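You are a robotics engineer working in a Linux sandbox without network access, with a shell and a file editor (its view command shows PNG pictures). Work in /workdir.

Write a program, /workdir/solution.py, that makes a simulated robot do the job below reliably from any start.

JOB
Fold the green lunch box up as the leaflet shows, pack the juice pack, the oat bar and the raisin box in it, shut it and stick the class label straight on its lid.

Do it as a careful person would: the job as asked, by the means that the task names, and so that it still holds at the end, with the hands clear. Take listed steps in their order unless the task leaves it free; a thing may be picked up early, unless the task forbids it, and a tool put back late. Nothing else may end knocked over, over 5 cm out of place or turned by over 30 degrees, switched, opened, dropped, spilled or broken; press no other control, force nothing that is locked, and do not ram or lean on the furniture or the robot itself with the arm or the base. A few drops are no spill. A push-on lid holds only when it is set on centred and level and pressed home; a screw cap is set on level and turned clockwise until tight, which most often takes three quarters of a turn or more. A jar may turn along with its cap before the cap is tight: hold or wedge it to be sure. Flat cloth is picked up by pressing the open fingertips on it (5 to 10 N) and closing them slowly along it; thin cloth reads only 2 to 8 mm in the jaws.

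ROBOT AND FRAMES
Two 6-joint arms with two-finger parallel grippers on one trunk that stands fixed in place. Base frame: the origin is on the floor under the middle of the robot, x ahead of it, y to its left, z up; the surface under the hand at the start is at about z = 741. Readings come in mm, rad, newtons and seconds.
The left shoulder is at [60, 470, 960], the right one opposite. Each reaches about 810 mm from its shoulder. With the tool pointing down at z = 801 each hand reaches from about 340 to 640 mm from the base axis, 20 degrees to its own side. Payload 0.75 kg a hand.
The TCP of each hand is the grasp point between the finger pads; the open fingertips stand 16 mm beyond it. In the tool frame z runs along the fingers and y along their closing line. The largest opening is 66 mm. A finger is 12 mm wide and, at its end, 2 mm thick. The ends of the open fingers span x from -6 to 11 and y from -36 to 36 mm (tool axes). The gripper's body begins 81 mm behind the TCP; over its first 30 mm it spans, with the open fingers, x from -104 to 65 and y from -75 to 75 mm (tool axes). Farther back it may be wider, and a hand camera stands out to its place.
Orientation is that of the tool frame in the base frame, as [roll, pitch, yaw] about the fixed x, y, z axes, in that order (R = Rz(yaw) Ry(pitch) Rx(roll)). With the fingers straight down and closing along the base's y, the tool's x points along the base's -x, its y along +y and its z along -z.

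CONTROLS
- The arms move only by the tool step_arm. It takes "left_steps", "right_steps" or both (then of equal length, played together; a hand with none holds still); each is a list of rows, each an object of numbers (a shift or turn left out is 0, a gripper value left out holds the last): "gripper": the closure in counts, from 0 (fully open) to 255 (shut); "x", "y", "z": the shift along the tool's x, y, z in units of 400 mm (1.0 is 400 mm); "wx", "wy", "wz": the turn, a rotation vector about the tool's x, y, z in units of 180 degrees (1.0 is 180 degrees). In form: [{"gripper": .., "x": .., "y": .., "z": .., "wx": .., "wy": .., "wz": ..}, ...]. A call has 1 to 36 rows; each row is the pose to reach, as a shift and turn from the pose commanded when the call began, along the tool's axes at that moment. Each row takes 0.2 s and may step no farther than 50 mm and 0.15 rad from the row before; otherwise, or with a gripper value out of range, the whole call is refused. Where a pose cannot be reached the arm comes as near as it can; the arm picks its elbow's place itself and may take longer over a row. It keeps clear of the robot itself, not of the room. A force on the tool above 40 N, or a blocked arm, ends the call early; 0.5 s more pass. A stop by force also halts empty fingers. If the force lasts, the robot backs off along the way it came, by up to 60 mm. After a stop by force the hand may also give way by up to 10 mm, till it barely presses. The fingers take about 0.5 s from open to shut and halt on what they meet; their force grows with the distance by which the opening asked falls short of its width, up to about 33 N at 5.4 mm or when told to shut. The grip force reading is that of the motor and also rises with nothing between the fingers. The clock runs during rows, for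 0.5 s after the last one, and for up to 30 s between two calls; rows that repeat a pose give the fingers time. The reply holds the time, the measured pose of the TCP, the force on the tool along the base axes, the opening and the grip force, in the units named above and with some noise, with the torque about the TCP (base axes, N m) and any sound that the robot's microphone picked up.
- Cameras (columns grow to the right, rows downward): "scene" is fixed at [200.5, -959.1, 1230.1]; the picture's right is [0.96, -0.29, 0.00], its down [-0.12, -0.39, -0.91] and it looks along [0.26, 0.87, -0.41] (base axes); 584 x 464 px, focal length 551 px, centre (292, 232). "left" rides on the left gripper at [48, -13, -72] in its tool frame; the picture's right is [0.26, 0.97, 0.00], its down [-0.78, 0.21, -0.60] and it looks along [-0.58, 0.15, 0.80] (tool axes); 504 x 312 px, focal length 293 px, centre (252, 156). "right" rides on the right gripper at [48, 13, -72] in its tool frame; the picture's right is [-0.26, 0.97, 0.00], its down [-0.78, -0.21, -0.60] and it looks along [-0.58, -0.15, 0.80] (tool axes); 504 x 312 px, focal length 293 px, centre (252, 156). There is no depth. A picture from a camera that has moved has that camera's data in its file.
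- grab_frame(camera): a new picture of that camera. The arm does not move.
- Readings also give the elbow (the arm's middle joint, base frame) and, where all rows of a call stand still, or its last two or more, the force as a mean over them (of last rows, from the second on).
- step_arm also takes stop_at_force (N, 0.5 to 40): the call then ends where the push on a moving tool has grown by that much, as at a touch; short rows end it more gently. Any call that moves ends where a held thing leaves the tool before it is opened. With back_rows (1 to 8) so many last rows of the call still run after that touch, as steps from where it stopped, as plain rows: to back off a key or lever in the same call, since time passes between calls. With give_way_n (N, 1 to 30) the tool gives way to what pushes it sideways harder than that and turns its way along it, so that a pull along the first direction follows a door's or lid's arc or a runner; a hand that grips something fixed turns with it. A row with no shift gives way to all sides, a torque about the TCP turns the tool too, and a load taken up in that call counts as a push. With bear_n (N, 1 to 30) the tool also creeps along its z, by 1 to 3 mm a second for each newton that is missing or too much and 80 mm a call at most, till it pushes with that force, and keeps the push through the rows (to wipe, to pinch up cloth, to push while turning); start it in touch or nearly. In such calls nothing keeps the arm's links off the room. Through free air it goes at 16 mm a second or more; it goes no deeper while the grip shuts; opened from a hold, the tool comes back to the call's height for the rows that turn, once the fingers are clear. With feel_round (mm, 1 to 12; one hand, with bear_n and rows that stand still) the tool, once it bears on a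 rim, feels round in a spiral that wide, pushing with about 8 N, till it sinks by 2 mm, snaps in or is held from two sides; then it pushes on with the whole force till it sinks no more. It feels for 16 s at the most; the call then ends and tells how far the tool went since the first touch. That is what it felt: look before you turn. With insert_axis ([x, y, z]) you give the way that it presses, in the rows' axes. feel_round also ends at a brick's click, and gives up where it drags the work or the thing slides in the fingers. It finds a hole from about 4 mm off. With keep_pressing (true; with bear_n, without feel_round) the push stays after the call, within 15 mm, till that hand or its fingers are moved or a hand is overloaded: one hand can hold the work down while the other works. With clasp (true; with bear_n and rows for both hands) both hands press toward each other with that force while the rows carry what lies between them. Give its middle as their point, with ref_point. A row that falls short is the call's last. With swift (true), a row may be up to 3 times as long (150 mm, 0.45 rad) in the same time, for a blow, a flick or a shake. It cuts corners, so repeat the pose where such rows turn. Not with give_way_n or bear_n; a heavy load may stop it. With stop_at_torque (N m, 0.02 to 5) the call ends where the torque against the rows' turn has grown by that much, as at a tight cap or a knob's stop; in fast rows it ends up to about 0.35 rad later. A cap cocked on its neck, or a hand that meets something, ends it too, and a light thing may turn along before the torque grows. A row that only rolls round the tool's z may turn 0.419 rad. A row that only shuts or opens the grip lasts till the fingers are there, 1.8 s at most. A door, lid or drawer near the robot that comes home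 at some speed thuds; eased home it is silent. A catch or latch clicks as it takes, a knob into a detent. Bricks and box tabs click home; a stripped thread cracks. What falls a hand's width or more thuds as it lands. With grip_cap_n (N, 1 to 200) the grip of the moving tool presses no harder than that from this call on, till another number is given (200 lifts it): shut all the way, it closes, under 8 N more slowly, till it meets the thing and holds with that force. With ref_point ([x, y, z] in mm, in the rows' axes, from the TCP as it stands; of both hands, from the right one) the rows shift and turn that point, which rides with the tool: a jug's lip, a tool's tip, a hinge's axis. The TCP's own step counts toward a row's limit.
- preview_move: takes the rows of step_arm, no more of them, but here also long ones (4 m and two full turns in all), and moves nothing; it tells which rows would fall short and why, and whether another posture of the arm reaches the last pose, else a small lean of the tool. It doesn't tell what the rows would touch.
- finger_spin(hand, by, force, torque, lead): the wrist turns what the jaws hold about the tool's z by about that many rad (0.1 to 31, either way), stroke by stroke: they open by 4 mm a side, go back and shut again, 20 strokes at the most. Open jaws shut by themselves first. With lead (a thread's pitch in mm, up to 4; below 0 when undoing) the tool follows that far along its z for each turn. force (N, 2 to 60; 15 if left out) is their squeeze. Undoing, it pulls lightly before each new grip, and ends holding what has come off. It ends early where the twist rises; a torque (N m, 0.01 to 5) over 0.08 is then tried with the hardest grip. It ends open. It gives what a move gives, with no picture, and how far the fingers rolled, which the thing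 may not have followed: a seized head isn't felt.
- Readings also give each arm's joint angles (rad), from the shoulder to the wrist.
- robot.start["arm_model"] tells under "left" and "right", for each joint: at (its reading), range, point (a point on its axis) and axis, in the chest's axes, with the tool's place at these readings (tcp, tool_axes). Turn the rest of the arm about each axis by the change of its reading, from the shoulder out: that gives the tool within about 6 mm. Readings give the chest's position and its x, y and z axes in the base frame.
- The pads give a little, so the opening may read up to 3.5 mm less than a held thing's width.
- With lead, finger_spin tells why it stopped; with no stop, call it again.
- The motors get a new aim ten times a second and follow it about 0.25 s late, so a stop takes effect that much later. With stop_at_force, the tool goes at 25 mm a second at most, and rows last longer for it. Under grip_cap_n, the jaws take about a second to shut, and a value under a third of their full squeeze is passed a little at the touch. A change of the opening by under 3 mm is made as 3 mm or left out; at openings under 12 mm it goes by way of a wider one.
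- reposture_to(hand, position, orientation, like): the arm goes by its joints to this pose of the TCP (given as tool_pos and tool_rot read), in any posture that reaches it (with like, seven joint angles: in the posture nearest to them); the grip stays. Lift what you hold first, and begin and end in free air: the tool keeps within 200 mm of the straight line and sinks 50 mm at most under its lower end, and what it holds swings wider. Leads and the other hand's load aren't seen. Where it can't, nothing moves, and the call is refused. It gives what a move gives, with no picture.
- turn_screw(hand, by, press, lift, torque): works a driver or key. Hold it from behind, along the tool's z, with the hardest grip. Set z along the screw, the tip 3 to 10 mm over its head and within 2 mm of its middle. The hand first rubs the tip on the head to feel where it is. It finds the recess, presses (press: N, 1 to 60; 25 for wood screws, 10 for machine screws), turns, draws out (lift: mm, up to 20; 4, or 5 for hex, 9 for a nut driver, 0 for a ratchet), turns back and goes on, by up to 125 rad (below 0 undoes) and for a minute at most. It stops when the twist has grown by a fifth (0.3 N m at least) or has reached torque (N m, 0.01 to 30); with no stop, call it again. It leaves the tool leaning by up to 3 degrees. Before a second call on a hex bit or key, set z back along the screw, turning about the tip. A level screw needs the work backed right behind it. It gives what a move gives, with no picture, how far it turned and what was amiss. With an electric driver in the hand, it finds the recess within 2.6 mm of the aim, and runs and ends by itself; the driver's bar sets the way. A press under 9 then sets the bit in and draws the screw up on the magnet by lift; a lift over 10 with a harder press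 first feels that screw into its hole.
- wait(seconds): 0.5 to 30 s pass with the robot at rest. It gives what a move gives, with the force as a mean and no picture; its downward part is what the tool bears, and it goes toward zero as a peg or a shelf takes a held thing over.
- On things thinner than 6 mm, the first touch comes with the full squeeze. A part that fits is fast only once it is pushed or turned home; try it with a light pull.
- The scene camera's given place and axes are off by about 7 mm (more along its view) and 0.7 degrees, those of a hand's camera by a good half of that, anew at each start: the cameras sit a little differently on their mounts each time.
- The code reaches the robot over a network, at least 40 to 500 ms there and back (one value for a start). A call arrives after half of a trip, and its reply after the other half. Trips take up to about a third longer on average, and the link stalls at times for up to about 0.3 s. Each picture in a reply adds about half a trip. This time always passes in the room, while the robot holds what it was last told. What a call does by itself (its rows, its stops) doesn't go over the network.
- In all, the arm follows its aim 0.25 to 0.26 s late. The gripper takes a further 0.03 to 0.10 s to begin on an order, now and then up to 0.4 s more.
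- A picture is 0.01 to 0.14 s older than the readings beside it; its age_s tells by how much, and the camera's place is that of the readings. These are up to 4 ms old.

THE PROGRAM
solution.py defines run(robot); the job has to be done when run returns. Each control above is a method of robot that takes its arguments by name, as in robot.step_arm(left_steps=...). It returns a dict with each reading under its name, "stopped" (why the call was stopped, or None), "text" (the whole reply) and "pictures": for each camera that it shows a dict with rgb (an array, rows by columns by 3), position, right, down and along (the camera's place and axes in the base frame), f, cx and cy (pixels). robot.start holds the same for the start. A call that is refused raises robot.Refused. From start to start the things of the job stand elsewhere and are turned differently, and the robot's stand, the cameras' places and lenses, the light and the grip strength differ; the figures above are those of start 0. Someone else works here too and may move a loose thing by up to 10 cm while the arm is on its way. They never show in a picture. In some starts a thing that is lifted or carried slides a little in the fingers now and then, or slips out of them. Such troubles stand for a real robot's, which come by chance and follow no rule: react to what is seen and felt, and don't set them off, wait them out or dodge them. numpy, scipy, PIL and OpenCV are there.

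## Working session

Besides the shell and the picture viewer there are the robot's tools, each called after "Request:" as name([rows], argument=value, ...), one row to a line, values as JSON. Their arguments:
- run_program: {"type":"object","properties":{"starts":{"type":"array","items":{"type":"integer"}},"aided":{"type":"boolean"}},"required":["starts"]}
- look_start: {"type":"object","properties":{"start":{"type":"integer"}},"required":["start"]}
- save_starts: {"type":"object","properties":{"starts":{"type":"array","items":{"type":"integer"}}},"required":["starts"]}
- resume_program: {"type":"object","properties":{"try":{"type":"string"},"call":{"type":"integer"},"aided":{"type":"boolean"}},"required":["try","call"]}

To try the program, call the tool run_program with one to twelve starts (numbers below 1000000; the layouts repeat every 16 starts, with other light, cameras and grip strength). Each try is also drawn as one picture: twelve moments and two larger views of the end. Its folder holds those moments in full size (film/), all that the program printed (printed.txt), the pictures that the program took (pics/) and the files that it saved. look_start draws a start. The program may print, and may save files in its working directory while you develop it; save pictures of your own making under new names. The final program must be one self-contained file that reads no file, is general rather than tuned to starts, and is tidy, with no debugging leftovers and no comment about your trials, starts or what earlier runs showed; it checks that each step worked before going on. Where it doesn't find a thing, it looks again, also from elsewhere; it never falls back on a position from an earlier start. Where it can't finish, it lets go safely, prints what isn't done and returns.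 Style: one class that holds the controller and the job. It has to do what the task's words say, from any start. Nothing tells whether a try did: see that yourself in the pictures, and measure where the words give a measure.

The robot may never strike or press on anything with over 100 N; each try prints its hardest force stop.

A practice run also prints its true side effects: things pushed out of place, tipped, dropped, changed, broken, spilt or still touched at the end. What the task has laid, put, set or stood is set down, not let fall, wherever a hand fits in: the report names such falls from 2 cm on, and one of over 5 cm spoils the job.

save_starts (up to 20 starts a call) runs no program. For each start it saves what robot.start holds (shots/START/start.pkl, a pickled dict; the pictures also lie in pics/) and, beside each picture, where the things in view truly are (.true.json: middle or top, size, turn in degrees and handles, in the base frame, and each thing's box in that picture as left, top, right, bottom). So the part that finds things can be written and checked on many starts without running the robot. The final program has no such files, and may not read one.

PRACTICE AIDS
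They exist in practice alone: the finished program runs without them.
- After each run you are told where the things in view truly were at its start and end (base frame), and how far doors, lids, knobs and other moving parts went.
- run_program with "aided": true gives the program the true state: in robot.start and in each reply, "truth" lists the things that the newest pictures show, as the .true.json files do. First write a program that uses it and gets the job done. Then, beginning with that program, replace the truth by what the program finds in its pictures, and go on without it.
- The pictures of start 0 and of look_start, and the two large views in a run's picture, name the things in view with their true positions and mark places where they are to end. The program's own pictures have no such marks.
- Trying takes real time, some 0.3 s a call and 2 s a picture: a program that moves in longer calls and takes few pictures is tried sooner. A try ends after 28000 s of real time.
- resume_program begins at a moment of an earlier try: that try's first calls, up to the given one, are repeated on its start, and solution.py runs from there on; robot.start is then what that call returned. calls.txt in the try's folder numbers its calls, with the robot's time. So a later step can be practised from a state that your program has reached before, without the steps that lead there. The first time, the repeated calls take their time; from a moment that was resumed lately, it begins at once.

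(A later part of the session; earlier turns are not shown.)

```bash
cd /workdir && cat dev/src/40_plan* 
```

```text
    # ---- Planning ----

    def obstacles(self, hand, without=(), other_posture=None):
        """Points on everything but the box and this arm."""
        other = HANDS[hand == 'left']
        other_arm = self.arm_bodies(other, self.posture(other) if other_posture is None else other_posture, OPEN)
        return self.cloud(self.room_bodies(without) + other_arm + [(self.pedestal, shift(SHOULDER[hand]))])

    def clearance(self, hand, q, opening, points):
        """How far the arm, with what it carries, keeps from the points, the table and itself."""
        bodies = self.arm_bodies(hand, q, opening)
        lowest = min(apply(pose, body.corners)[:, 2].min() for body, pose in bodies)
        return min(lowest - self.state[TABLE], self.gap(bodies, points), self.gap(bodies[4:6], self.cloud(bodies[3:4])) + 5)

    def joint_rows(self, hand, start, goal):
        """Postures from start to goal, near enough to each other to be rows."""
        poses = [self.forward(hand, q) for q in np.linspace(start, goal, 9)]
        need = max(max(norm(b[:3, 3] - a[:3, 3]) / 34, norm(turn_between(a, b)) / 6.2) for a, b in zip(poses, poses[1:]))
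        return np.linspace(start, goal, int(max(8 * need, np.abs(goal - start).max() / 0.25)) + 2)[1:]

    def route(self, hand, goal, opening):
        """A clear way to a posture, through raised postures if need be."""
        start = self.aim[hand] + self.offsets(hand)
        points = np.vstack([self.obstacles(hand), self.cloud(self.box_bodies())])
        ends = [self.clearance(hand, q, opening, points) - 2 for q in (start, goal)]
        for attempt in range(60):
            vias = [q - min(0.15 * attempt, 0.6) * vec(0, 1, 0, 0, 0, 0) + (attempt > 4) * self.random.normal(0, 0.2, 6)
                    for q in (start, goal)]
            if attempt > 4:
                vias = [q + (via - q) * self.random.uniform(0.3, 1.3) for q, via in zip((start, goal), vias)]
            stops = [start] + [np.clip(via, JOINT_LOW, JOINT_HIGH) for via in vias if attempt] + [goal]
            qs = np.vstack([self.joint_rows(hand, a, b) for a, b in zip(stops, stops[1:])])
            if all(self.clearance(hand, qs[i], opening, points) > min(18, ends[0] + 3 * i, ends[1] + 3 * max(len(qs) - 2 - i, 0))
                   for i in self.random.permutation(len(qs))):
                return qs
        raise Setback('there is no clear way for the arm')

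    def travel(self, hand, goal, opening=OPEN):
        """Takes a hand to a true posture and makes it the working hand."""
        if hand != self.hand:
            self.park(self.hand)
        opening = self.opening[hand] if self.load else opening
        qs = self.route(hand, goal, opening) - self.offsets(hand)
        self.hand = hand
        self.drive(hand, qs, [opening] * len(qs))
        if hand in self.adrift or np.abs(self.read_joints(hand) - qs[-1]).max() > 0.2:
            self.reposture(hand, qs[-1])

    def park(self, hand):
        if np.abs(self.posture(hand) - PARKED).max() > 0.15:
            self.hand = hand
            self.travel(hand, PARKED, OPEN)

    def look(self, target, toward=Z, distance=210.0, insist=4.0, hand=None, roll=None):
        """A hand camera's picture of the target, from as near to the given side as is handy."""
        hand = hand or self.hand
        sides = [unit(toward)] + [vec(cos(a) * cos(e), sin(a) * cos(e), sin(e)) for e in (78, 60, 42) for a in range(0, 360, 30)]
        cameras = np.array([frame(target + distance * side, -side, vec(1, 0.1, 0.01)) @ turn(Z, spin)
                            for side in sides for spin in range(0, 360, 30)])
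        qs = self.inverse(hand, cameras @ inv(MOUNT[hand]), 1)
        cost = norm(qs - self.posture(hand), axis=1) + insist * norm(cameras[:, :3, 2] + unit(toward), axis=1)
        if roll is not None:
            cost += 2 * np.abs(qs[:, 5] - roll)
        points = np.vstack([self.obstacles(hand), self.cloud(self.box_bodies())])
        for i in np.argsort(cost):
            if self.joint_room(qs[i:i + 1]) > 0 and self.clearance(hand, qs[i], OPEN, points) > 22:
                self.travel(hand, qs[i], OPEN)
                return self.snap(hand)
        raise Setback('there is no place to look from')

    @staticmethod
    def at_tip(pose, opening, finger=0):
        """The waypoint that puts the tip of a finger (-1 or 1), or the point between the tips, at a pose."""
        return pose @ shift(-TIP - finger * opening / 2 * Y), opening

    def stroke_is_clear(self, hand, qs, openings, things, panels):
        """The whole hand keeps off the things; all but the fingers keeps off the table and these panels."""
        return all(self.gap(self.arm_bodies(hand, qs[i], openings[i]), things) > 7 and self.clearance(hand, qs[i], None, panels) > 0.5
                   for i in self.random.permutation(len(qs)))

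    def review(self, doubts=(), slide=6.0):
        """Looks what a stroke has done to the box, from more sides if the first look leaves it in doubt."""
        self.loosen(slide)
        views = [self.snap('scene'), self.snap(self.hand)]
        for attempt in range(5):
            if self.observe(views, doubts):
                return
            if attempt == 2:
                self.park(self.hand)
                self.find_box()
            toward = apply(turn(Z, self.state[YAW] + 50 * (-1) ** attempt), vec(0, -0.5, 1))
            hand_view = self.look(apply(self.footing(), vec(0, 20, 30)), toward, 260)
            views = [self.snap('scene'), hand_view]
        raise Setback('the box cannot be made out')

    def course(self, legs):
        """The poses and openings of a whole stroke, in coarse steps."""
        waypoints = sum(legs.values(), [])
        return self.rows(waypoints[:1] + waypoints, swing=12)

    def placed(self, place):
        """The estimate with the box at another place (x, y, yaw)."""
        state = self.state.copy()
        state[PLACE] = place
        return state

    def choose(self, stroke, margin=0.0):
        """The stroke with a hand, a first posture and a variant that make it; None if there are none."""
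        if self.overlap(self.footing()[None], stroke.support)[0] < -10 or self.gap(self.room_bodies(), apply(self.footing(), stroke.swept)) < 4:
            return None
        panels = self.cloud(self.box_bodies(without=stroke.moving))
        options = []
        for rank, variant in enumerate(stroke.variants):
            poses, openings = self.course(stroke.plan(**variant))
            for hand, bend in itertools.product(self.hands_for(stroke), (1, -1)):
                qs = self.inverse(hand, poses, bend)
                room = self.joint_room(qs)
                if room > margin:
                    cost = 0.2 * rank / len(stroke.variants) - min(room, 0.25) + 0.01 * norm(qs[0] - self.posture(hand))
                    options.append((cost, hand, qs, openings, variant))
        for _, hand, qs, openings, variant in sorted(options, key=lambda option: option[0]):
            if self.stroke_is_clear(hand, qs, openings, self.obstacles(hand, stroke.touching, PARKED), panels):
                return (stroke, hand, qs[0], variant) if not stroke.after or self.choose(stroke.after) else None
        return None

    def perform(self, *strokes, may_shift=True):
        """Makes one of the strokes, once the hand has seen from close by that its subject is still there."""
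        for _ in range(5):
            stroke, hand, q, variant = self.get_ready(strokes, may_shift)
            planned, opening = stroke.plan(**variant)['enter'][0]
            self.travel(hand, q, opening)
            if self.recheck(stroke.subject):
                legs = stroke.plan(**variant)
                if norm(legs['enter'][0][0][:3, 3] - planned[:3, 3]) < 15:
                    self.tries[stroke.name] += 1
                    return stroke.act(legs, **variant)
        raise Setback(f'nothing stays in sight to {strokes[0].name}')

    def overlap(self, poses, points):
        """For each pose of the points, how far they lie within the part of the table that is known."""
        moved = poses[:, :2] @ np.insert(points, 3, 1, axis=1).T
        return -(self.table[:, :2] @ moved + self.table[:, 2:]).max((1, 2))

    def room_map(self, without=()):
        """Gives a function that tells for many moves of some points roughly how far they keep from the things."""
        corner, free = vec(-400, -800, self.state[TABLE] - 4), np.ones((180, 250, 40), bool)

        def cells(moves, points):
            moved = np.float32(moves[:, :3] / 8) @ np.float32(np.insert(points, 3, 1, axis=1).T)
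            return tuple(np.clip(np.int32(moved[:, i] - corner[i] / 8), 0, size - 1) for i, size in enumerate(free.shape))

        stand = [(self.pedestal, shift(shoulder)) for shoulder in SHOULDER.values()]
        free[cells(np.eye(4)[None], self.cloud(self.room_bodies(without) + stand))] = False
        distance = 8 * distance_transform_edt(free)
        return lambda moves, points: distance[cells(moves, points)].min(1)

    def scope(self, stroke, moves, distance, only=None):
        """For each way to make a stroke (or only one leg): its joint room and first posture after each move of the box."""
        panels = self.cloud(self.box_bodies(without=stroke.moving))
        supported = (self.overlap(moves @ self.footing(), stroke.support) > 0) & (distance(moves @ self.footing(), stroke.swept) > 14)
        for variant, hand in itertools.product(stroke.variants, self.hands_for(stroke)):
            poses, openings = self.course({name: leg for name, leg in stroke.plan(**variant).items() if only in (None, name)})
            bodies = [body for pose in poses for body in self.hand_bodies(hand, pose)]
            clear = min(self.gap(bodies, panels, 2), self.cloud(bodies)[:, 2].min() - self.state[TABLE]) > 1
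            bodies += [body for waypoint in zip(poses, openings) for body in self.finger_bodies(*waypoint)]
            swept = thinned(self.cloud(bodies), 22)
            least = distance(np.eye(4)[None], swept)[0]
            if least > 19 or not self.choose(stroke._replace(variants=[variant], hands=[hand])):
                least = 19
            for bend in (1, -1):
                first = self.inverse(hand, moves @ poses[0], bend)
                room = self.joint_room(first[:, None]) * supported * clear
                for some in poses[::5] + [np.array(poses)]:
                    room[room > 0] = self.joint_room(self.inverse(hand, moves[room > 0, None] @ some, bend))
                room[room > 0] *= distance(moves[room > 0], swept) >= max(least, 1)
                yield room, first

    def make_way(self, strokes):
        """Slides the box toward the nearest place where one of the strokes can be made, as far as one grip goes."""
        state, distance = self.state, self.room_map()
        cells = corners(range(29), range(29), range(36))
        places = state[PLACE] + (cells - (14, 14, 0)) * (20, 20, 10)
        moves = standing(places, state[TABLE]) @ inv(self.footing())
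        leeway = np.minimum(distance(moves, thinned(self.cloud(self.box_bodies()), 18)),
                            self.overlap(moves @ self.footing(), self.panels['floor'].body.corners) + 30)
        here = (cells == (14, 14, 0)).all(1)
        free = leeway >= min(leeway[here][0], 15)
        cells, places, moves, here, cramp = cells[free], places[free], moves[free], here[free], np.maximum(40 - leeway[free], 0)
        graph, layers = self.slide_graph(cells, moves, cramp, distance)
        count, (cost, previous) = len(cells), csgraph.dijkstra(graph, True, here.argmax(), True)
        rooms = np.array([np.max([room for room, _ in self.scope(stroke, moves, distance)], 0) for stroke in strokes]).clip(0, 0.25)
        stretch = np.min([norm(places[:, :2] - shoulder[:2], axis=1) for shoulder in SHOULDER.values()], 0).clip(440)
        cost = np.where((rooms.max(0) > 0.05) & ~here, cost[:count] + 5 * cramp + 3 * stretch - 1500 * rooms.sum(0), np.inf)
        for _ in range(25):
            path = [cost.argmin()]
            if np.isinf(cost[path[0]]):
                break
            self.state = self.placed(places[path[0]])
            possible = any(self.choose(stroke, 0.04) for stroke in strokes)
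            self.state = state
            cost[np.abs(cells - cells[path[0]]).max(1) <= 1] = np.inf
            while previous[path[0]] >= 0:
                path.insert(0, previous[path[0]])
            held = np.array(list(itertools.takewhile(lambda node: node >= count, path[1:])))
            slide = layers[held[0] // count](places[held % count])
            if possible and self.choose(slide):
                self.perform(slide, may_shift=False)
                return True
        return False

    def expect(self, angles, spread=40, slide=12):
        """Looks how near some creases have come to the angles that a stroke should have left them at."""
        self.state = self.bent(angles)
        self.review([([name], 0, angle + spread) for name, angle in angles.items()], slide)

    def slide_graph(self, cells, moves, cramp, distance):
        """The efforts of sliding the box between cells: one layer of nodes for the box let go, and one for each grip on it."""
        pairs = cKDTree(cells, boxsize=(99, 99, 36)).query_pairs(1.8, output_type='ndarray')
        a, b = np.vstack([pairs, pairs[:, ::-1]]).T
        effort = norm(wrap(cells[a] - cells[b], 36), axis=1) * (10 + cramp[a] + cramp[b])
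        layers, links = [None], []
        for way in (self.sliding, self.dragging):
            stroke = way(self.state[PLACE][None])
            for (start, _), (room, posture) in zip(self.scope(stroke, moves, distance), self.scope(stroke, moves, distance, 'leave')):
                taken, held, base = np.flatnonzero(start > 0.03), np.flatnonzero(room > 0.03), len(layers) * len(cells)
                follows = (np.minimum(room[a], room[b]) > 0.03) & (np.abs(posture[a] - posture[b]).max(1) < 0.5)
                follows &= (cells[a, 2] == cells[b, 2]) | (way == self.sliding)
                links += [np.c_[a + base, b + base, effort][follows], np.c_[taken, taken + base, 400 - 200 * start[taken]],
                          np.c_[held + base, held, np.ones(len(held))]]
                layers.append(way)
        *ends, efforts = np.vstack(links).T
        return csr_matrix((efforts, np.int32(ends)), [len(layers) * len(cells)] * 2), layers

    def hands_for(self, stroke):
        return [hand for hand in stroke.hands if hand in self.workers or len(stroke.hands) == 1]

    def get_ready(self, strokes, may_shift=True):
        """Chooses the first of the strokes that is within reach, sliding the box till there is one."""
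        for _ in range(8):
            choice = next(filter(None, map(self.choose, strokes)), None)
            if choice:
                return choice
            if not may_shift:
                break
            if not self.make_way(strokes):
                if 'room' in self.done:
                    raise Setback(f'there is no room to {strokes[0].name}')
                self.make_room()
                return self.get_ready(strokes)
        raise Setback(f'the hand cannot get there to {strokes[0].name}')

    def recheck(self, subject):
        """Looks whether the box or another thing is still there; if not, finds it anew and returns False."""
        if subject == 'box':
            self.loosen(1.0, 0.5)
            if self.observe([self.snap('scene'), self.snap(self.hand)], scales=(2.5, 1, 1)):
                return True
            self.review()
        elif subject is None or self.find(self.snap(self.hand), subject, np.r_[self.things[subject].pose[:2, 3], self.state[TABLE]], 50):
            return True
        else:
            self.seek(subject)
        return False
```

```bash
cd /workdir && cat dev/src/50_survey* dev/src/95_job* dev/harness.py
```

```text
    # ---- Finding the things ----

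    def wake(self):
        """Raises both hands; this also tells exactly what pose they are commanded to."""
        for hand in HANDS:
            self.reposture(hand, self.read_joints(hand) - vec(0, 0.15, 0, 0, 0, 0))

    def calibrate(self, hand):
        """Looks at the blank from many postures, which shows the arm's joint offsets."""
        home = bearing(SHOULDER[hand] - self.state[:3])
        for spot, side, rise, distance, roll in (((0, 50), 0, 65, 330, 0), ((-120, 0), 70, 45, 200, -1.2), ((-90, 140), 160, 65, 180, -2.6),
                                                 ((110, 110), 0, 80, 170, -2.6), ((130, -50), -90, 45, 180, 0), ((-110, -80), -70, 45, 170, 1.4),
                                                 ((120, 60), 90, 70, 170, 2.6), ((-120, 70), 0, 50, 170, 1.2)):
            toward = vec(cos(home + side) * cos(rise), sin(home + side) * cos(rise), sin(rise))
            with contextlib.suppress(Setback):
                view = self.look(apply(self.footing(), vec(*spot, 0)), toward, distance, hand=hand, roll=roll)
                self.observe([view], scales=(8, 5, 2.5, 1, 1))

    def coverage(self, view, sums, points, poses):
        """For each pose of the points, the votes within their outline; sums holds the votes added up along each row."""
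        pixels = np.float32(self.project(view, points @ poses[:, :3, :3].transpose(0, 2, 1) + poses[:, None, :3, 3]) + (0.5, 1))
        top, bottom = np.clip([pixels[..., 1].min(1), pixels[..., 1].max(1)], 0, len(sums) - 1)
        rows = np.linspace(top, bottom, 129)[1::2]
        (x0, y0), (x1, y1) = (pixels[:, ends].T[:, :, None] for ends in np.triu_indices(len(points), 1))
        share = (rows - y0) / np.where(y0 == y1, 1e-6, y1 - y0)
        columns, crossed = np.clip(x0 + share * (x1 - x0), 0, sums.shape[1] - 1), np.abs(share - 0.5) <= 0.5
        right = columns.max(0, where=crossed, initial=0)
        left = np.minimum(columns.min(0, where=crossed, initial=np.inf), right)
        return (self.sample(sums, np.dstack([right, rows])) - self.sample(sums, np.dstack([left, rows]))).mean(0) * (bottom - top)

    def locate(self, clues, guess, spans):
        """The level pose near a guess (x, y, yaw, z) that covers most votes, and their sum. A clue is (view, votes, points)."""
        clues = [(view, np.cumsum(np.pad(np.float32(votes), 1), axis=1), points) for view, votes, points in clues]
        best = np.array([guess], float)
        for count, narrowing in [(1200, 1)] + [(200, 0.25 * 0.7 ** i) for i in range(12)]:
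            trials = best[self.random.integers(len(best), size=count)] + narrowing * self.random.uniform(-1, 1, (count, 4)) * spans
            poses = standing(trials, trials[:, 3])
            scores = sum(self.coverage(*clue, poses) for clue in clues)
            best = trials[np.argsort(-scores)[:20]]
        return poses[scores.argmax()], scores.max()

    def blobs(self, view, mask, height):
        """The patches of a mask that lie near the robot if they are at this height: place, area and pixels, the largest first."""
        _, marks, sizes, middles = cv2.connectedComponentsWithStats(np.uint8(mask))
        found = []
        for i in 1 + np.flatnonzero(sizes[1:, 4] > 8):
            place, right, below = self.on_level(view, middles[i] + [(0, 0), (1, 0), (0, 1)], height)
            if min(norm(place - shoulder) for shoulder in SHOULDER.values()) < 900:
                found.append(SimpleNamespace(place=place, area=sizes[i, 4] * norm(np.cross(right - place, below - place)), mask=marks == i))
        return sorted(found, key=lambda blob: -blob.area)

    def in_sight(self, view, height, without=()):
        """The pixels in which nothing known hides this level."""
        rows, columns = view.card.shape
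        pixels = np.dstack(np.meshgrid(np.arange(1.5, columns, 4), np.arange(1.5, rows, 4)))
        points = self.on_level(view, pixels, height).reshape(-1, 3)
        covered = self.screened(view, points, without=without) | self.hidden(self.eye(view)[0][:3, 3], points, self.box_bodies(), 3)
        return cv2.resize(np.uint8(covered.reshape(pixels.shape[:2])), (columns, rows), interpolation=cv2.INTER_NEAREST) == 0

    @staticmethod
    def standing_out(image, size):
        """Votes for what is brighter than its surroundings."""
        level = np.log(image + 10)
        return np.clip((level - cv2.GaussianBlur(level, (0, 0), size)) / 0.15, -1, 1)

    def find_leaflet(self, view):
        """Seeks a large bright board with green pictures on it."""
        paper, seen = self.wiped(view.rgb.mean(2), 31), self.in_sight(view, self.state[TABLE], self.things)
        pictures = view.card * seen * (paper > np.percentile(paper, 70))
        if (pictures > 0.2).sum() < 100:
            return False
        level = np.median(paper[pictures > 0.2])
        votes = self.standing_out(paper, 6) + 3 * pictures + np.clip(4 * (paper / level - 0.8), -1, 0) - 0.05
        clues = [(view, np.where(seen, votes, -0.2), LEAFLET)]
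        pose, _ = max((self.locate(clues, (*(self.state[:2] + polar(350, a)), a, self.state[TABLE]), (130, 130, 45, 0))
                       for a in range(-120, 121, 30)), key=lambda fit: fit[1])
        self.things['leaflet'] = SimpleNamespace(body=solid(np.vstack([LEAFLET - 8 * X, LEAFLET * (1.2, 1, 0)]) * (1, 1.05, 1), 14), pose=pose)
        return True

    def find_food(self, view, name, near, reach):
        """Fits a piece of food to the picture, lying on the level of near and within reach of it."""
        size = FOOD[name][0]
        place, votes, count = self.food_clue(view, name, near + size[2] / 2 * Z, reach)
        body = corners(*np.outer(size, (-0.5, 0.5)))
        yaw = bearing(self.things[name].pose[:, 0]) if name in self.things else 0
        pose, score = self.locate([(view, votes, body)], (*place[:2], yaw, place[2]), (35, 35, 90, 0))
        area = cv2.contourArea(cv2.convexHull(np.float32(self.project(view, apply(pose, body)))))
        self.quality = score / max(area, count)
        if score < 0.45 * max(area, count):
            return False
        self.things[name] = SimpleNamespace(body=solid(body), pose=pose)
        return True

    def label_clues(self, view, place):
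        size = max(5 * self.scale_at(view, place), 3)
        return [(view, self.standing_out(self.wiped(view.rgb[..., 1], size), 1.3 * size), LABEL), (view, view.vote, HEADER)]

    def find_label(self, view):
        """Seeks a small green patch beside a white one on something black."""
        height = self.state[TABLE] - FEEDER[0, 2]
        grey, fits = view.rgb.mean(2), []
        seen = cv2.erode(np.uint8(self.in_sight(view, self.state[TABLE], ['feeder'])), np.ones((5, 5))) > 0
        for blob in self.blobs(view, (view.card > 0.25) & (grey > 30) & seen, height):
            if 300 < blob.area < 5000:
                pose, score = self.locate(self.label_clues(view, blob.place), (*blob.place[:2], 0, height), (35, 35, 180, 0))
                white, black = (np.percentile(self.sample(grey, self.project(view, apply(pose, spots))[None]), 70)
                                for spots in (corners(range(-24, 25, 8), range(-32, 9, 8), (0,)), corners((-46, 46), range(0, 81, 10), (0,))))
                if black and white > max(2.2 * black, 50):
                    fits.append((white / black, pose))
        if fits:
            self.things['feeder'] = SimpleNamespace(body=solid(np.vstack([FEEDER, LABEL])), pose=max(fits, key=lambda fit: fit[0])[1])
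        return bool(fits)

    def spot(self, view, image, near, reach, size):
        """The place on the level of near, and within reach of it, where a patch of this size stands out most in the image."""
        steps = np.arange(-reach, reach, 4)
        places = near + corners(steps, steps, (0,))
        plan = self.sample(np.float32(image), self.project(view, places).reshape(len(steps), -1, 2))
        return places[(cv2.GaussianBlur(plan, (0, 0), size / 12) - 1.3 * cv2.GaussianBlur(plan, (0, 0), size / 3)).argmax()]

    def food_clue(self, view, name, near, reach):
        """The place where the colour of a piece of food shows best, the votes for it there, and how many are in favour."""
        size, hue = FOOD[name]
        tint, strength, brightness = np.moveaxis(cv2.cvtColor(np.float32(view.rgb), cv2.COLOR_RGB2HSV), 2, 0)
        seen = self.in_sight(view, near[2], self.things)
        colour = seen * strength * brightness / (brightness + 25) * np.exp(-(wrap(tint - hue) / 26) ** 4)
        place = self.spot(view, colour ** 2, near, reach, size[1])
        colour *= self.filled(view, self.project(view, place + corners((-75, 75), (-75, 75), (-20, 20))))
        patch = self.wiped(np.uint8(colour > max(0.5 * cv2.blur(colour, (3, 3)).max(), 0.2)), 40 * self.scale_at(view, place))
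        outlines = cv2.findContours(patch, cv2.RETR_EXTERNAL, cv2.CHAIN_APPROX_SIMPLE)[0]
        if outlines:
            least = 0.15 * max(map(cv2.contourArea, outlines))
            patch = self.filled(view, np.vstack([outline for outline in outlines if cv2.contourArea(outline) >= least]))
        return place, np.where(patch, 1, -0.6 * seen), patch.sum()

    @staticmethod
    def wiped(image, size):
        """The image with dark print up to this size wiped off it."""
        return cv2.morphologyEx(image, cv2.MORPH_CLOSE, cv2.getStructuringElement(cv2.MORPH_ELLIPSE, [int(size / 2) * 2 + 1] * 2))

    def scale_at(self, view, place):
        """Pixels to the millimetre."""
        pose, focal = self.eye(view)
        return focal / norm(place - pose[:3, 3])

    @staticmethod
    def filled(view, pixels):
        """The mask of the pixels' convex hull."""
        return cv2.fillConvexPoly(np.zeros(view.card.shape, np.uint8), cv2.convexHull(np.int32(np.clip(pixels, -4000, 4000))), 1)

    @staticmethod
    def nearest_hand(place):
        return min(HANDS, key=lambda hand: norm(place - SHOULDER[hand]))

    def find(self, view, name, near, reach):
        return self.find_food(view, name, near, reach) if name in FOOD else self.find_label(view)

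    def seek(self, name):
        """Looks for a thing with a hand camera: where the scene camera shows it, else all round the box."""
        self.things.pop(name, None)
        places = [self.state[:2] + polar(400, a) for a in (90, -90, 45, -45, 135, -135, 0)]
        if self.find(self.snap('scene'), name, self.state[:3], 650):
            places.insert(0, self.things.pop(name).pose[:2, 3])
        for place in places:
            place = np.r_[place, self.state[TABLE]]
            with contextlib.suppress(Setback):
                if self.find(self.look(place + 40 * Z, Z, 290, hand=self.nearest_hand(place)), name, place, 250):
                    return
        raise Setback(f'the {name} is not to be seen')

    def survey(self):
        """Finds all things, and takes the table to be the area that they span."""
        self.wake()
        self.find_box()
        self.find_leaflet(self.snap('scene'))
        for hand in HANDS:
            self.park(hand)
        if not (self.find_box() or self.find_box()):
            raise Setback('the blank is not to be seen')
        self.find_leaflet(self.snap('scene'))
        self.seek('feeder')
        view = self.snap('scene')
        for name in FOOD:
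            self.find_food(view, name, self.state[:3], 650)
        self.workers = [hand for hand in HANDS if norm(self.state[:3] - SHOULDER[hand]) < 830]
        for hand in self.workers:
            self.calibrate(hand)
        self.find_leaflet(self.snap('scene'))
        for name in list(FOOD) + ['feeder']:
            self.seek(name)
        self.middle = self.state[:3].copy()
        self.widen_table(np.vstack([apply(pose, body.corners) for body, pose in self.room_bodies()[1:] + self.box_bodies()[:1]]))

    # ---- The job ----

    def let_go(self):
        """Opens the fingers where they are and draws them back."""
        tool, opening = self.tool(), min(self.width() + 20, OPEN)
        self.load = []
        for way in (ORIGIN, 10 * Z - 30 * tool[:3, 2], 30 * Z - 70 * tool[:3, 2]):
            with contextlib.suppress(Setback):
                self.move([(shift(way) @ tool, opening)], stride=15, dwell=2, grip_cap_n=FULL_GRIP)

    def steps(self):
        """The parts of the job: what each is, a test whether it is done, and what takes it further."""
        yield 'folding the box', lambda: self.done >= set(SIDES), lambda: self.perform(*self.tray_strokes())
        for name in FOOD:
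            yield f'packing the {name}', lambda: name in self.packed, lambda: self.pack(name)
        yield 'shutting the lid', lambda: 'lid' in self.done, lambda: self.perform(*self.lid_strokes())
        yield 'sticking the label on', lambda: 'label' in self.done, self.label
        yield 'pressing the label down', lambda: 'pressing' in self.done, lambda: self.perform(self.smoothing())

    def run(self):
        self.survey()
        if norm((self.middle - SHOULDER[self.nearest_hand(self.middle)])[:2]) > 500:
            self.make_room()
        for what, is_done, advance in self.steps():
            setbacks = 0
            self.tries.clear()
            while not is_done():
                if setbacks > 2 or any(count > dict(lift=4, fold=2, lock=0, shut=1, pack=1, set=1).get(name.split()[0], 99)
                                       for name, count in self.tries.items() if name.split()[2] not in self.done or 'wing' in name):
                    raise Setback(f'{what} {list(self.tries)[-1]}')
                try:
                    advance()
                except Setback as setback:
                    print('SETBACK', setback)
                    setbacks += 1
                    if 'no room' in str(setback):
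                        raise
                    self.recover()


import builtins,pickle,base64,zlib,time,traceback
np.set_printoptions(precision=1,suppress=True,linewidth=220)
MOCK=None
_out=open('out.txt','w')
def print(*a): builtins.print(*a,file=_out,flush=True)
TN={'front':'front wall','back':'back wall','lid':'lid','flap':'tuck flap'}
for _s in SIDES:
    TN.update({f'{_s} front ear':f'{_s} front ear',f'{_s} back ear':f'{_s} back ear',f'{_s} outer':f'{_s} outer wall',f'{_s} top':f'{_s} wall top',f'{_s} inner':f'{_s} inner wall',f'{_s} wing':f'{_s} lid wing'})
def abbr(n): return ''.join(w[0] for w in n.split()) if ' ' in n else {'lid':'lid'}.get(n,n[:2])
class Spy:
    def __init__(s,r): s.r=r; s.start=r.start; s.Refused=r.Refused; s.n=0; s.truth={}; s.new={}; s.note(r.start); s.log=[]
    def note(s,L):
        s.new={t['name'].replace('green lunch box ',''):t for t in L.get('truth') or []}; s.truth.update(s.new)
    def __getattr__(s,name):
        def call(**k):
            L=getattr(s.r,name)(**k); s.n+=1; s.note(L)
            if name!='grab_frame':
                extra=[l for l in L['text'].split('\n') if not l.startswith(('left_','right_','t:','chest','left joints','right joints','stops so far'))]
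                if extra: print('  !',s.n,' '.join(extra).split(';')[0][:110])
            return L
        return call
KEEP=('aim','adrift','push','variant','command','friction','opening','hand','things','casts','state','covariance','load','workers','table','memory','clicks','done','tries','packed','middle','on_table')
class Dev(LunchBoxJob):
    verbose=0; cheat=False
    def __init__(s,robot):
        super().__init__(Spy(robot)); s.obs=[]; s.pics={}; s.ck={}; s.finds=[]
        if CKPT:
            d=pickle.loads(zlib.decompress(base64.b85decode(CKPT))); s.robot.n=d.pop('n'); s.robot.truth=d.pop('truth'); s.__dict__.update(d)
    def mark(s,name):
        s.ck[name]=pickle.dumps(dict({k:getattr(s,k) for k in KEEP if hasattr(s,k)},n=s.robot.n,truth=s.robot.truth)); print('== MARK',name,s.robot.n,'t',s.reply['t'],'cpu',round(time.process_time()))
    def prepare(s,cam,pic):
        v=super().prepare(cam,pic); v.n=s.robot.n
        s.pics[v.n,cam]=dict(pic={k:x for k,x in pic.items() if k!='rgb'},reply={k:x for k,x in s.reply.items() if k not in('pictures','truth','text','arm_model')},truth=s.robot.new,state=s.state.copy())
        return v
    def brief(s,T=None):
        T=s.robot.new if T is None else T; b=T.get('green lunch box'); o=''
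        if b: o='d%s %.1f t%s '%(apply(inv(s.footing()),vec(*b['centre'])-1.5*Z),wrap(b['yaw']-s.state[YAW]),b['tilt'])
        return o+' '.join('%s=%.0f'%(abbr(n),T[t]['now']) for n,t in TN.items() if t in T and abs(T[t]['now']-s.angle(n))>1.5)
    def observe(s,views,doubts=(),*a,**k):
        s.obs.append(dict(views=[(v.n,v.camera) for v in views],doubts=doubts,a=a,k=k,state=s.state.copy(),cov=s.covariance.copy(),things=pickle.dumps({n:(t.body.corners,t.pose) for n,t in s.things.items()}),casts={c:[np.median(x,0)] if x else [] for c,x in s.casts.items()},truth=dict(s.robot.truth)))
        old=s.state.copy(); ok=super().observe(views,doubts,*a,**k); T={}
        for v in views: T.update(s.pics[v.n,v.camera]['truth'])
        s.obs[-1].update(after=s.state.copy(),seen=T,ok=ok)
        print('obs%d'%(len(s.obs)-1),views[-1].n,''.join(v.camera[0] for v in views),'ok' if ok else 'FAIL','%d/%d'%s.quality[::-1],'mv %.0f %.0f'%(norm((s.state-old)[:2]),(s.state-old)[YAW]),' '.join('%s:%.0f'%(abbr(n) if n!='floor' else 'tip',s.angle(n)) for n,p in s.panels.items() if abs(s.state-old)[p.index]>2),'|',s.brief(T))
        if s.cheat:
            for n,t in TN.items():
                if t in T and abs(T[t]['now']-s.angle(n))>3: s.state[s.panels[n].index]=T[t]['now']
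        return ok
    chunk=0
    def move(s,w,*a,**k):
        if s.chunk and len(w)>s.chunk+2:
            p=k.get('push',0); p0=s.push
            for i in range(0,len(w),s.chunk): s.move(w[i:i+s.chunk],*a,**dict(k,push=p and p0+(p-p0)*min(1,(i+s.chunk)/len(w))))
            return
        try: super().move(w,*a,**k)
        finally:
            if s.verbose:
                R=s.footing()[:3,:3]
                print('  mv',s.robot.n,'err',(apply(s.tool(),TIP)-apply(w[-1][0],TIP))@R,'F',(np.array(s.reply[s.hand+'_contact_force'])@R).round(),'w %.0f/%.1f %.0f'%(w[-1][1],s.width(),s.reply[s.hand+'_gripper_force']),'p%.0f'%s.push,*([np.int32(1000*(s.read_joints(s.hand)-s.aim[s.hand])),''.join('-0+'[int(round(f))+1] for f in s.friction[s.hand])] if s.verbose>1 else []))
            if s.trace: s.S('  >')
    trace=False; shown={}
    def S(s,tag,all=False):
        s.robot.grab_frame(camera='scene'); T=s.robot.truth; b=T['green lunch box']; o=[]
        for n,t in TN.items():
            if t in T and abs(T[t]['now']-s.shown.get(n,0))>1.5: o.append('%s=%.0f'%(abbr(n),T[t]['now'])); s.shown[n]=T[t]['now']
        if o or tag!='  >': print(tag,s.robot.n,'t%.0f w%.1f p%.0f'%(s.reply['t'],s.width(),s.push),'box %.0f %.0f'%tuple(apply(inv(s.footing()),vec(*b['centre']))[:2]),round(wrap(b['yaw']-s.state[YAW])),b['tilt'],*o)
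    def perform(s,*strokes,**k):
        def spy(st):
            def act(legs,**v):
                d=s.state[:3]-SHOULDER[s.hand]
                print('DO',s.last,'t%.0f'%s.reply['t'],st.name.replace(' the ',' '),s.hand[0],*[x if isinstance(x,str) else np.int32(x[:2,3] if np.ndim(x)==2 else x) for x in v.values()],'@%.0f %.0f %.0f'%(*s.state[:2],wrap(s.state[YAW])),'r%.0f/%.0f'%(norm(d[:2]),wrap(s.state[YAW]-bearing(d))))
                if MOCK: MOCK.doing=st.name
                if st.name.split()[0] in s.watch: s.trace=True
                try: return st.act(legs,**v)
                finally:
                    s.trace=False
                    if st.name.split()[0] in('lift','fold','lock','shut'): s.S('  =')
                    if st.name.split()[0] in('pack','stick','press'): s.items()
            return st._replace(act=act)
        return super().perform(*map(spy,strokes),**k)
    def get_ready(s,*a):
        r=super().get_ready(*a)
        s.ck['s%d'%s.robot.n]=pickle.dumps(dict({k:getattr(s,k) for k in KEEP if hasattr(s,k)},n=s.robot.n,truth=s.robot.truth)); s.last=s.robot.n
        return r
    watch=()
    def items(s):
        if MOCK: return
        T=s.robot.truth; b=T['back wall']; yaw=bearing(b['axis']); yaw=s.state[YAW]+wrap(yaw-s.state[YAW],180)
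        B=shift(vec(*b['centre'][:2],s.state[TABLE]))@turn(Z,yaw)@shift(-54*Y)
        print('  items',*['%s %s %.0f t%s;'%(n[:3],apply(inv(B),vec(*T[n]['centre'])).round(),wrap(T[n]['yaw']-yaw,180),T[n]['tilt']) for n in list(FOOD)+['class label'] if n in T and norm(vec(*T[n]['centre'])-B[:3,3])<120])
    def find(s,view,name,near,reach):
        rec=dict(view=(view.n,view.camera),name=name,near=near,reach=reach,state=s.state.copy(),things=pickle.dumps({n:(t.body.corners,t.pose) for n,t in s.things.items()}),casts={c:[np.median(x,0)] if x else [] for c,x in s.casts.items()})
        ok=super().find(view,name,near,reach); t=s.pics[view.n,view.camera]['truth'].get({'feeder':'class label'}.get(name,name)); s.finds.append(dict(rec,truth=t))
        if t and view.camera!='scene':
            P=shift(vec(*t['centre']))@turn(Z,t['yaw']); D=inv(P)@s.things[name].pose if ok else None
            if not ok or norm(D[:2,3])>5 or abs(wrap(bearing(D[:,0]),180))>4:
                print('find%d'%(len(s.finds)-1),view.n,name,reach,*([D[:3,3],round(wrap(bearing(D[:,0]),180))] if ok else ['FAIL']))
                if s.cheat and name in FOOD and (not ok or norm(D[:2,3])>9 or abs(wrap(bearing(D[:,0]),180))>8):
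                    P[2,3]=s.state[TABLE]+FOOD[name][0][2]/2; s.things[name]=SimpleNamespace(body=solid(corners(*np.outer(FOOD[name][0],(-.5,.5)))),pose=P); ok=True
        return ok
    def why(s,st,hand='left',chart=True):
        make,variants,moving=st.plan,st.variants,st.moving
        R=np.arange(260,661,50); A=np.arange(-180,180,10); M=np.full((len(R),len(A)),-1.); PP=s.panel_poses()
        for v in variants:
            poses,_=s.course(make(**v)); B=[(b,p) for p in poses for b in [s.lens[hand]]+s.gripper]
            g={n:s.gap(B,apply(PP[n],s.panels[n].body.cloud)) for n in s.panels if n not in moving}; g['table']=min(apply(p,b.corners)[:,2].min() for b,p in B)-s.state[TABLE]
            bad={n:round(x) for n,x in g.items() if x<1}
            if bad: print(*v.values(),bad); continue
            mv=np.array([[s.footing(s.placed((60+r,SHOULDER[hand][1],a))) for a in A] for r in R])@inv(s.footing())
            for b in(1,-1): M=np.maximum(M,s.joint_room(s.inverse(hand,mv[:,:,None]@np.array(poses),b)))
        d=s.state[:3]-SHOULDER[hand]; print('    -180     -90      0        90   now r %.0f yaw %.0f'%(norm(d[:2]),wrap(s.state[YAW]-bearing(d))))
        for r,m in zip(R,M):
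            if chart and m.max()>0: print(r,''.join('#' if x>.15 else '+' if x>0 else '.' for x in m))
    def check_things(s):
        T=s.robot.truth; o=''
        for n,t in s.things.items():
            k={'feeder':'class label'}.get(n,n)
            if k in T: o+=' %s %s %.1f'%(n[:3],t.pose[:3,3]-T[k]['centre'],wrap(bearing(t.pose[:,0])-T[k]['yaw'],180))
        print('things',o)
    def angles(s,cam='scene'):
        s.snap(cam); T=s.robot.truth; print('   now',' '.join('%s=%.0f'%(abbr(n),T[t]['now']) for n,t in TN.items() if t in T and abs(T[t]['now'])>2))
def run(robot):
    j=Dev(robot)
    try: test(j)
    except Exception as e: print(*['%s:%d'%(f.name,f.lineno) for f in traceback.extract_tb(e.__traceback__)][1:],repr(e))
    finally:
        j.mark('end'); pickle.dump(dict(obs=j.obs,pics=j.pics,ck=j.ck,finds=j.finds),open('log.pkl','wb'))
```

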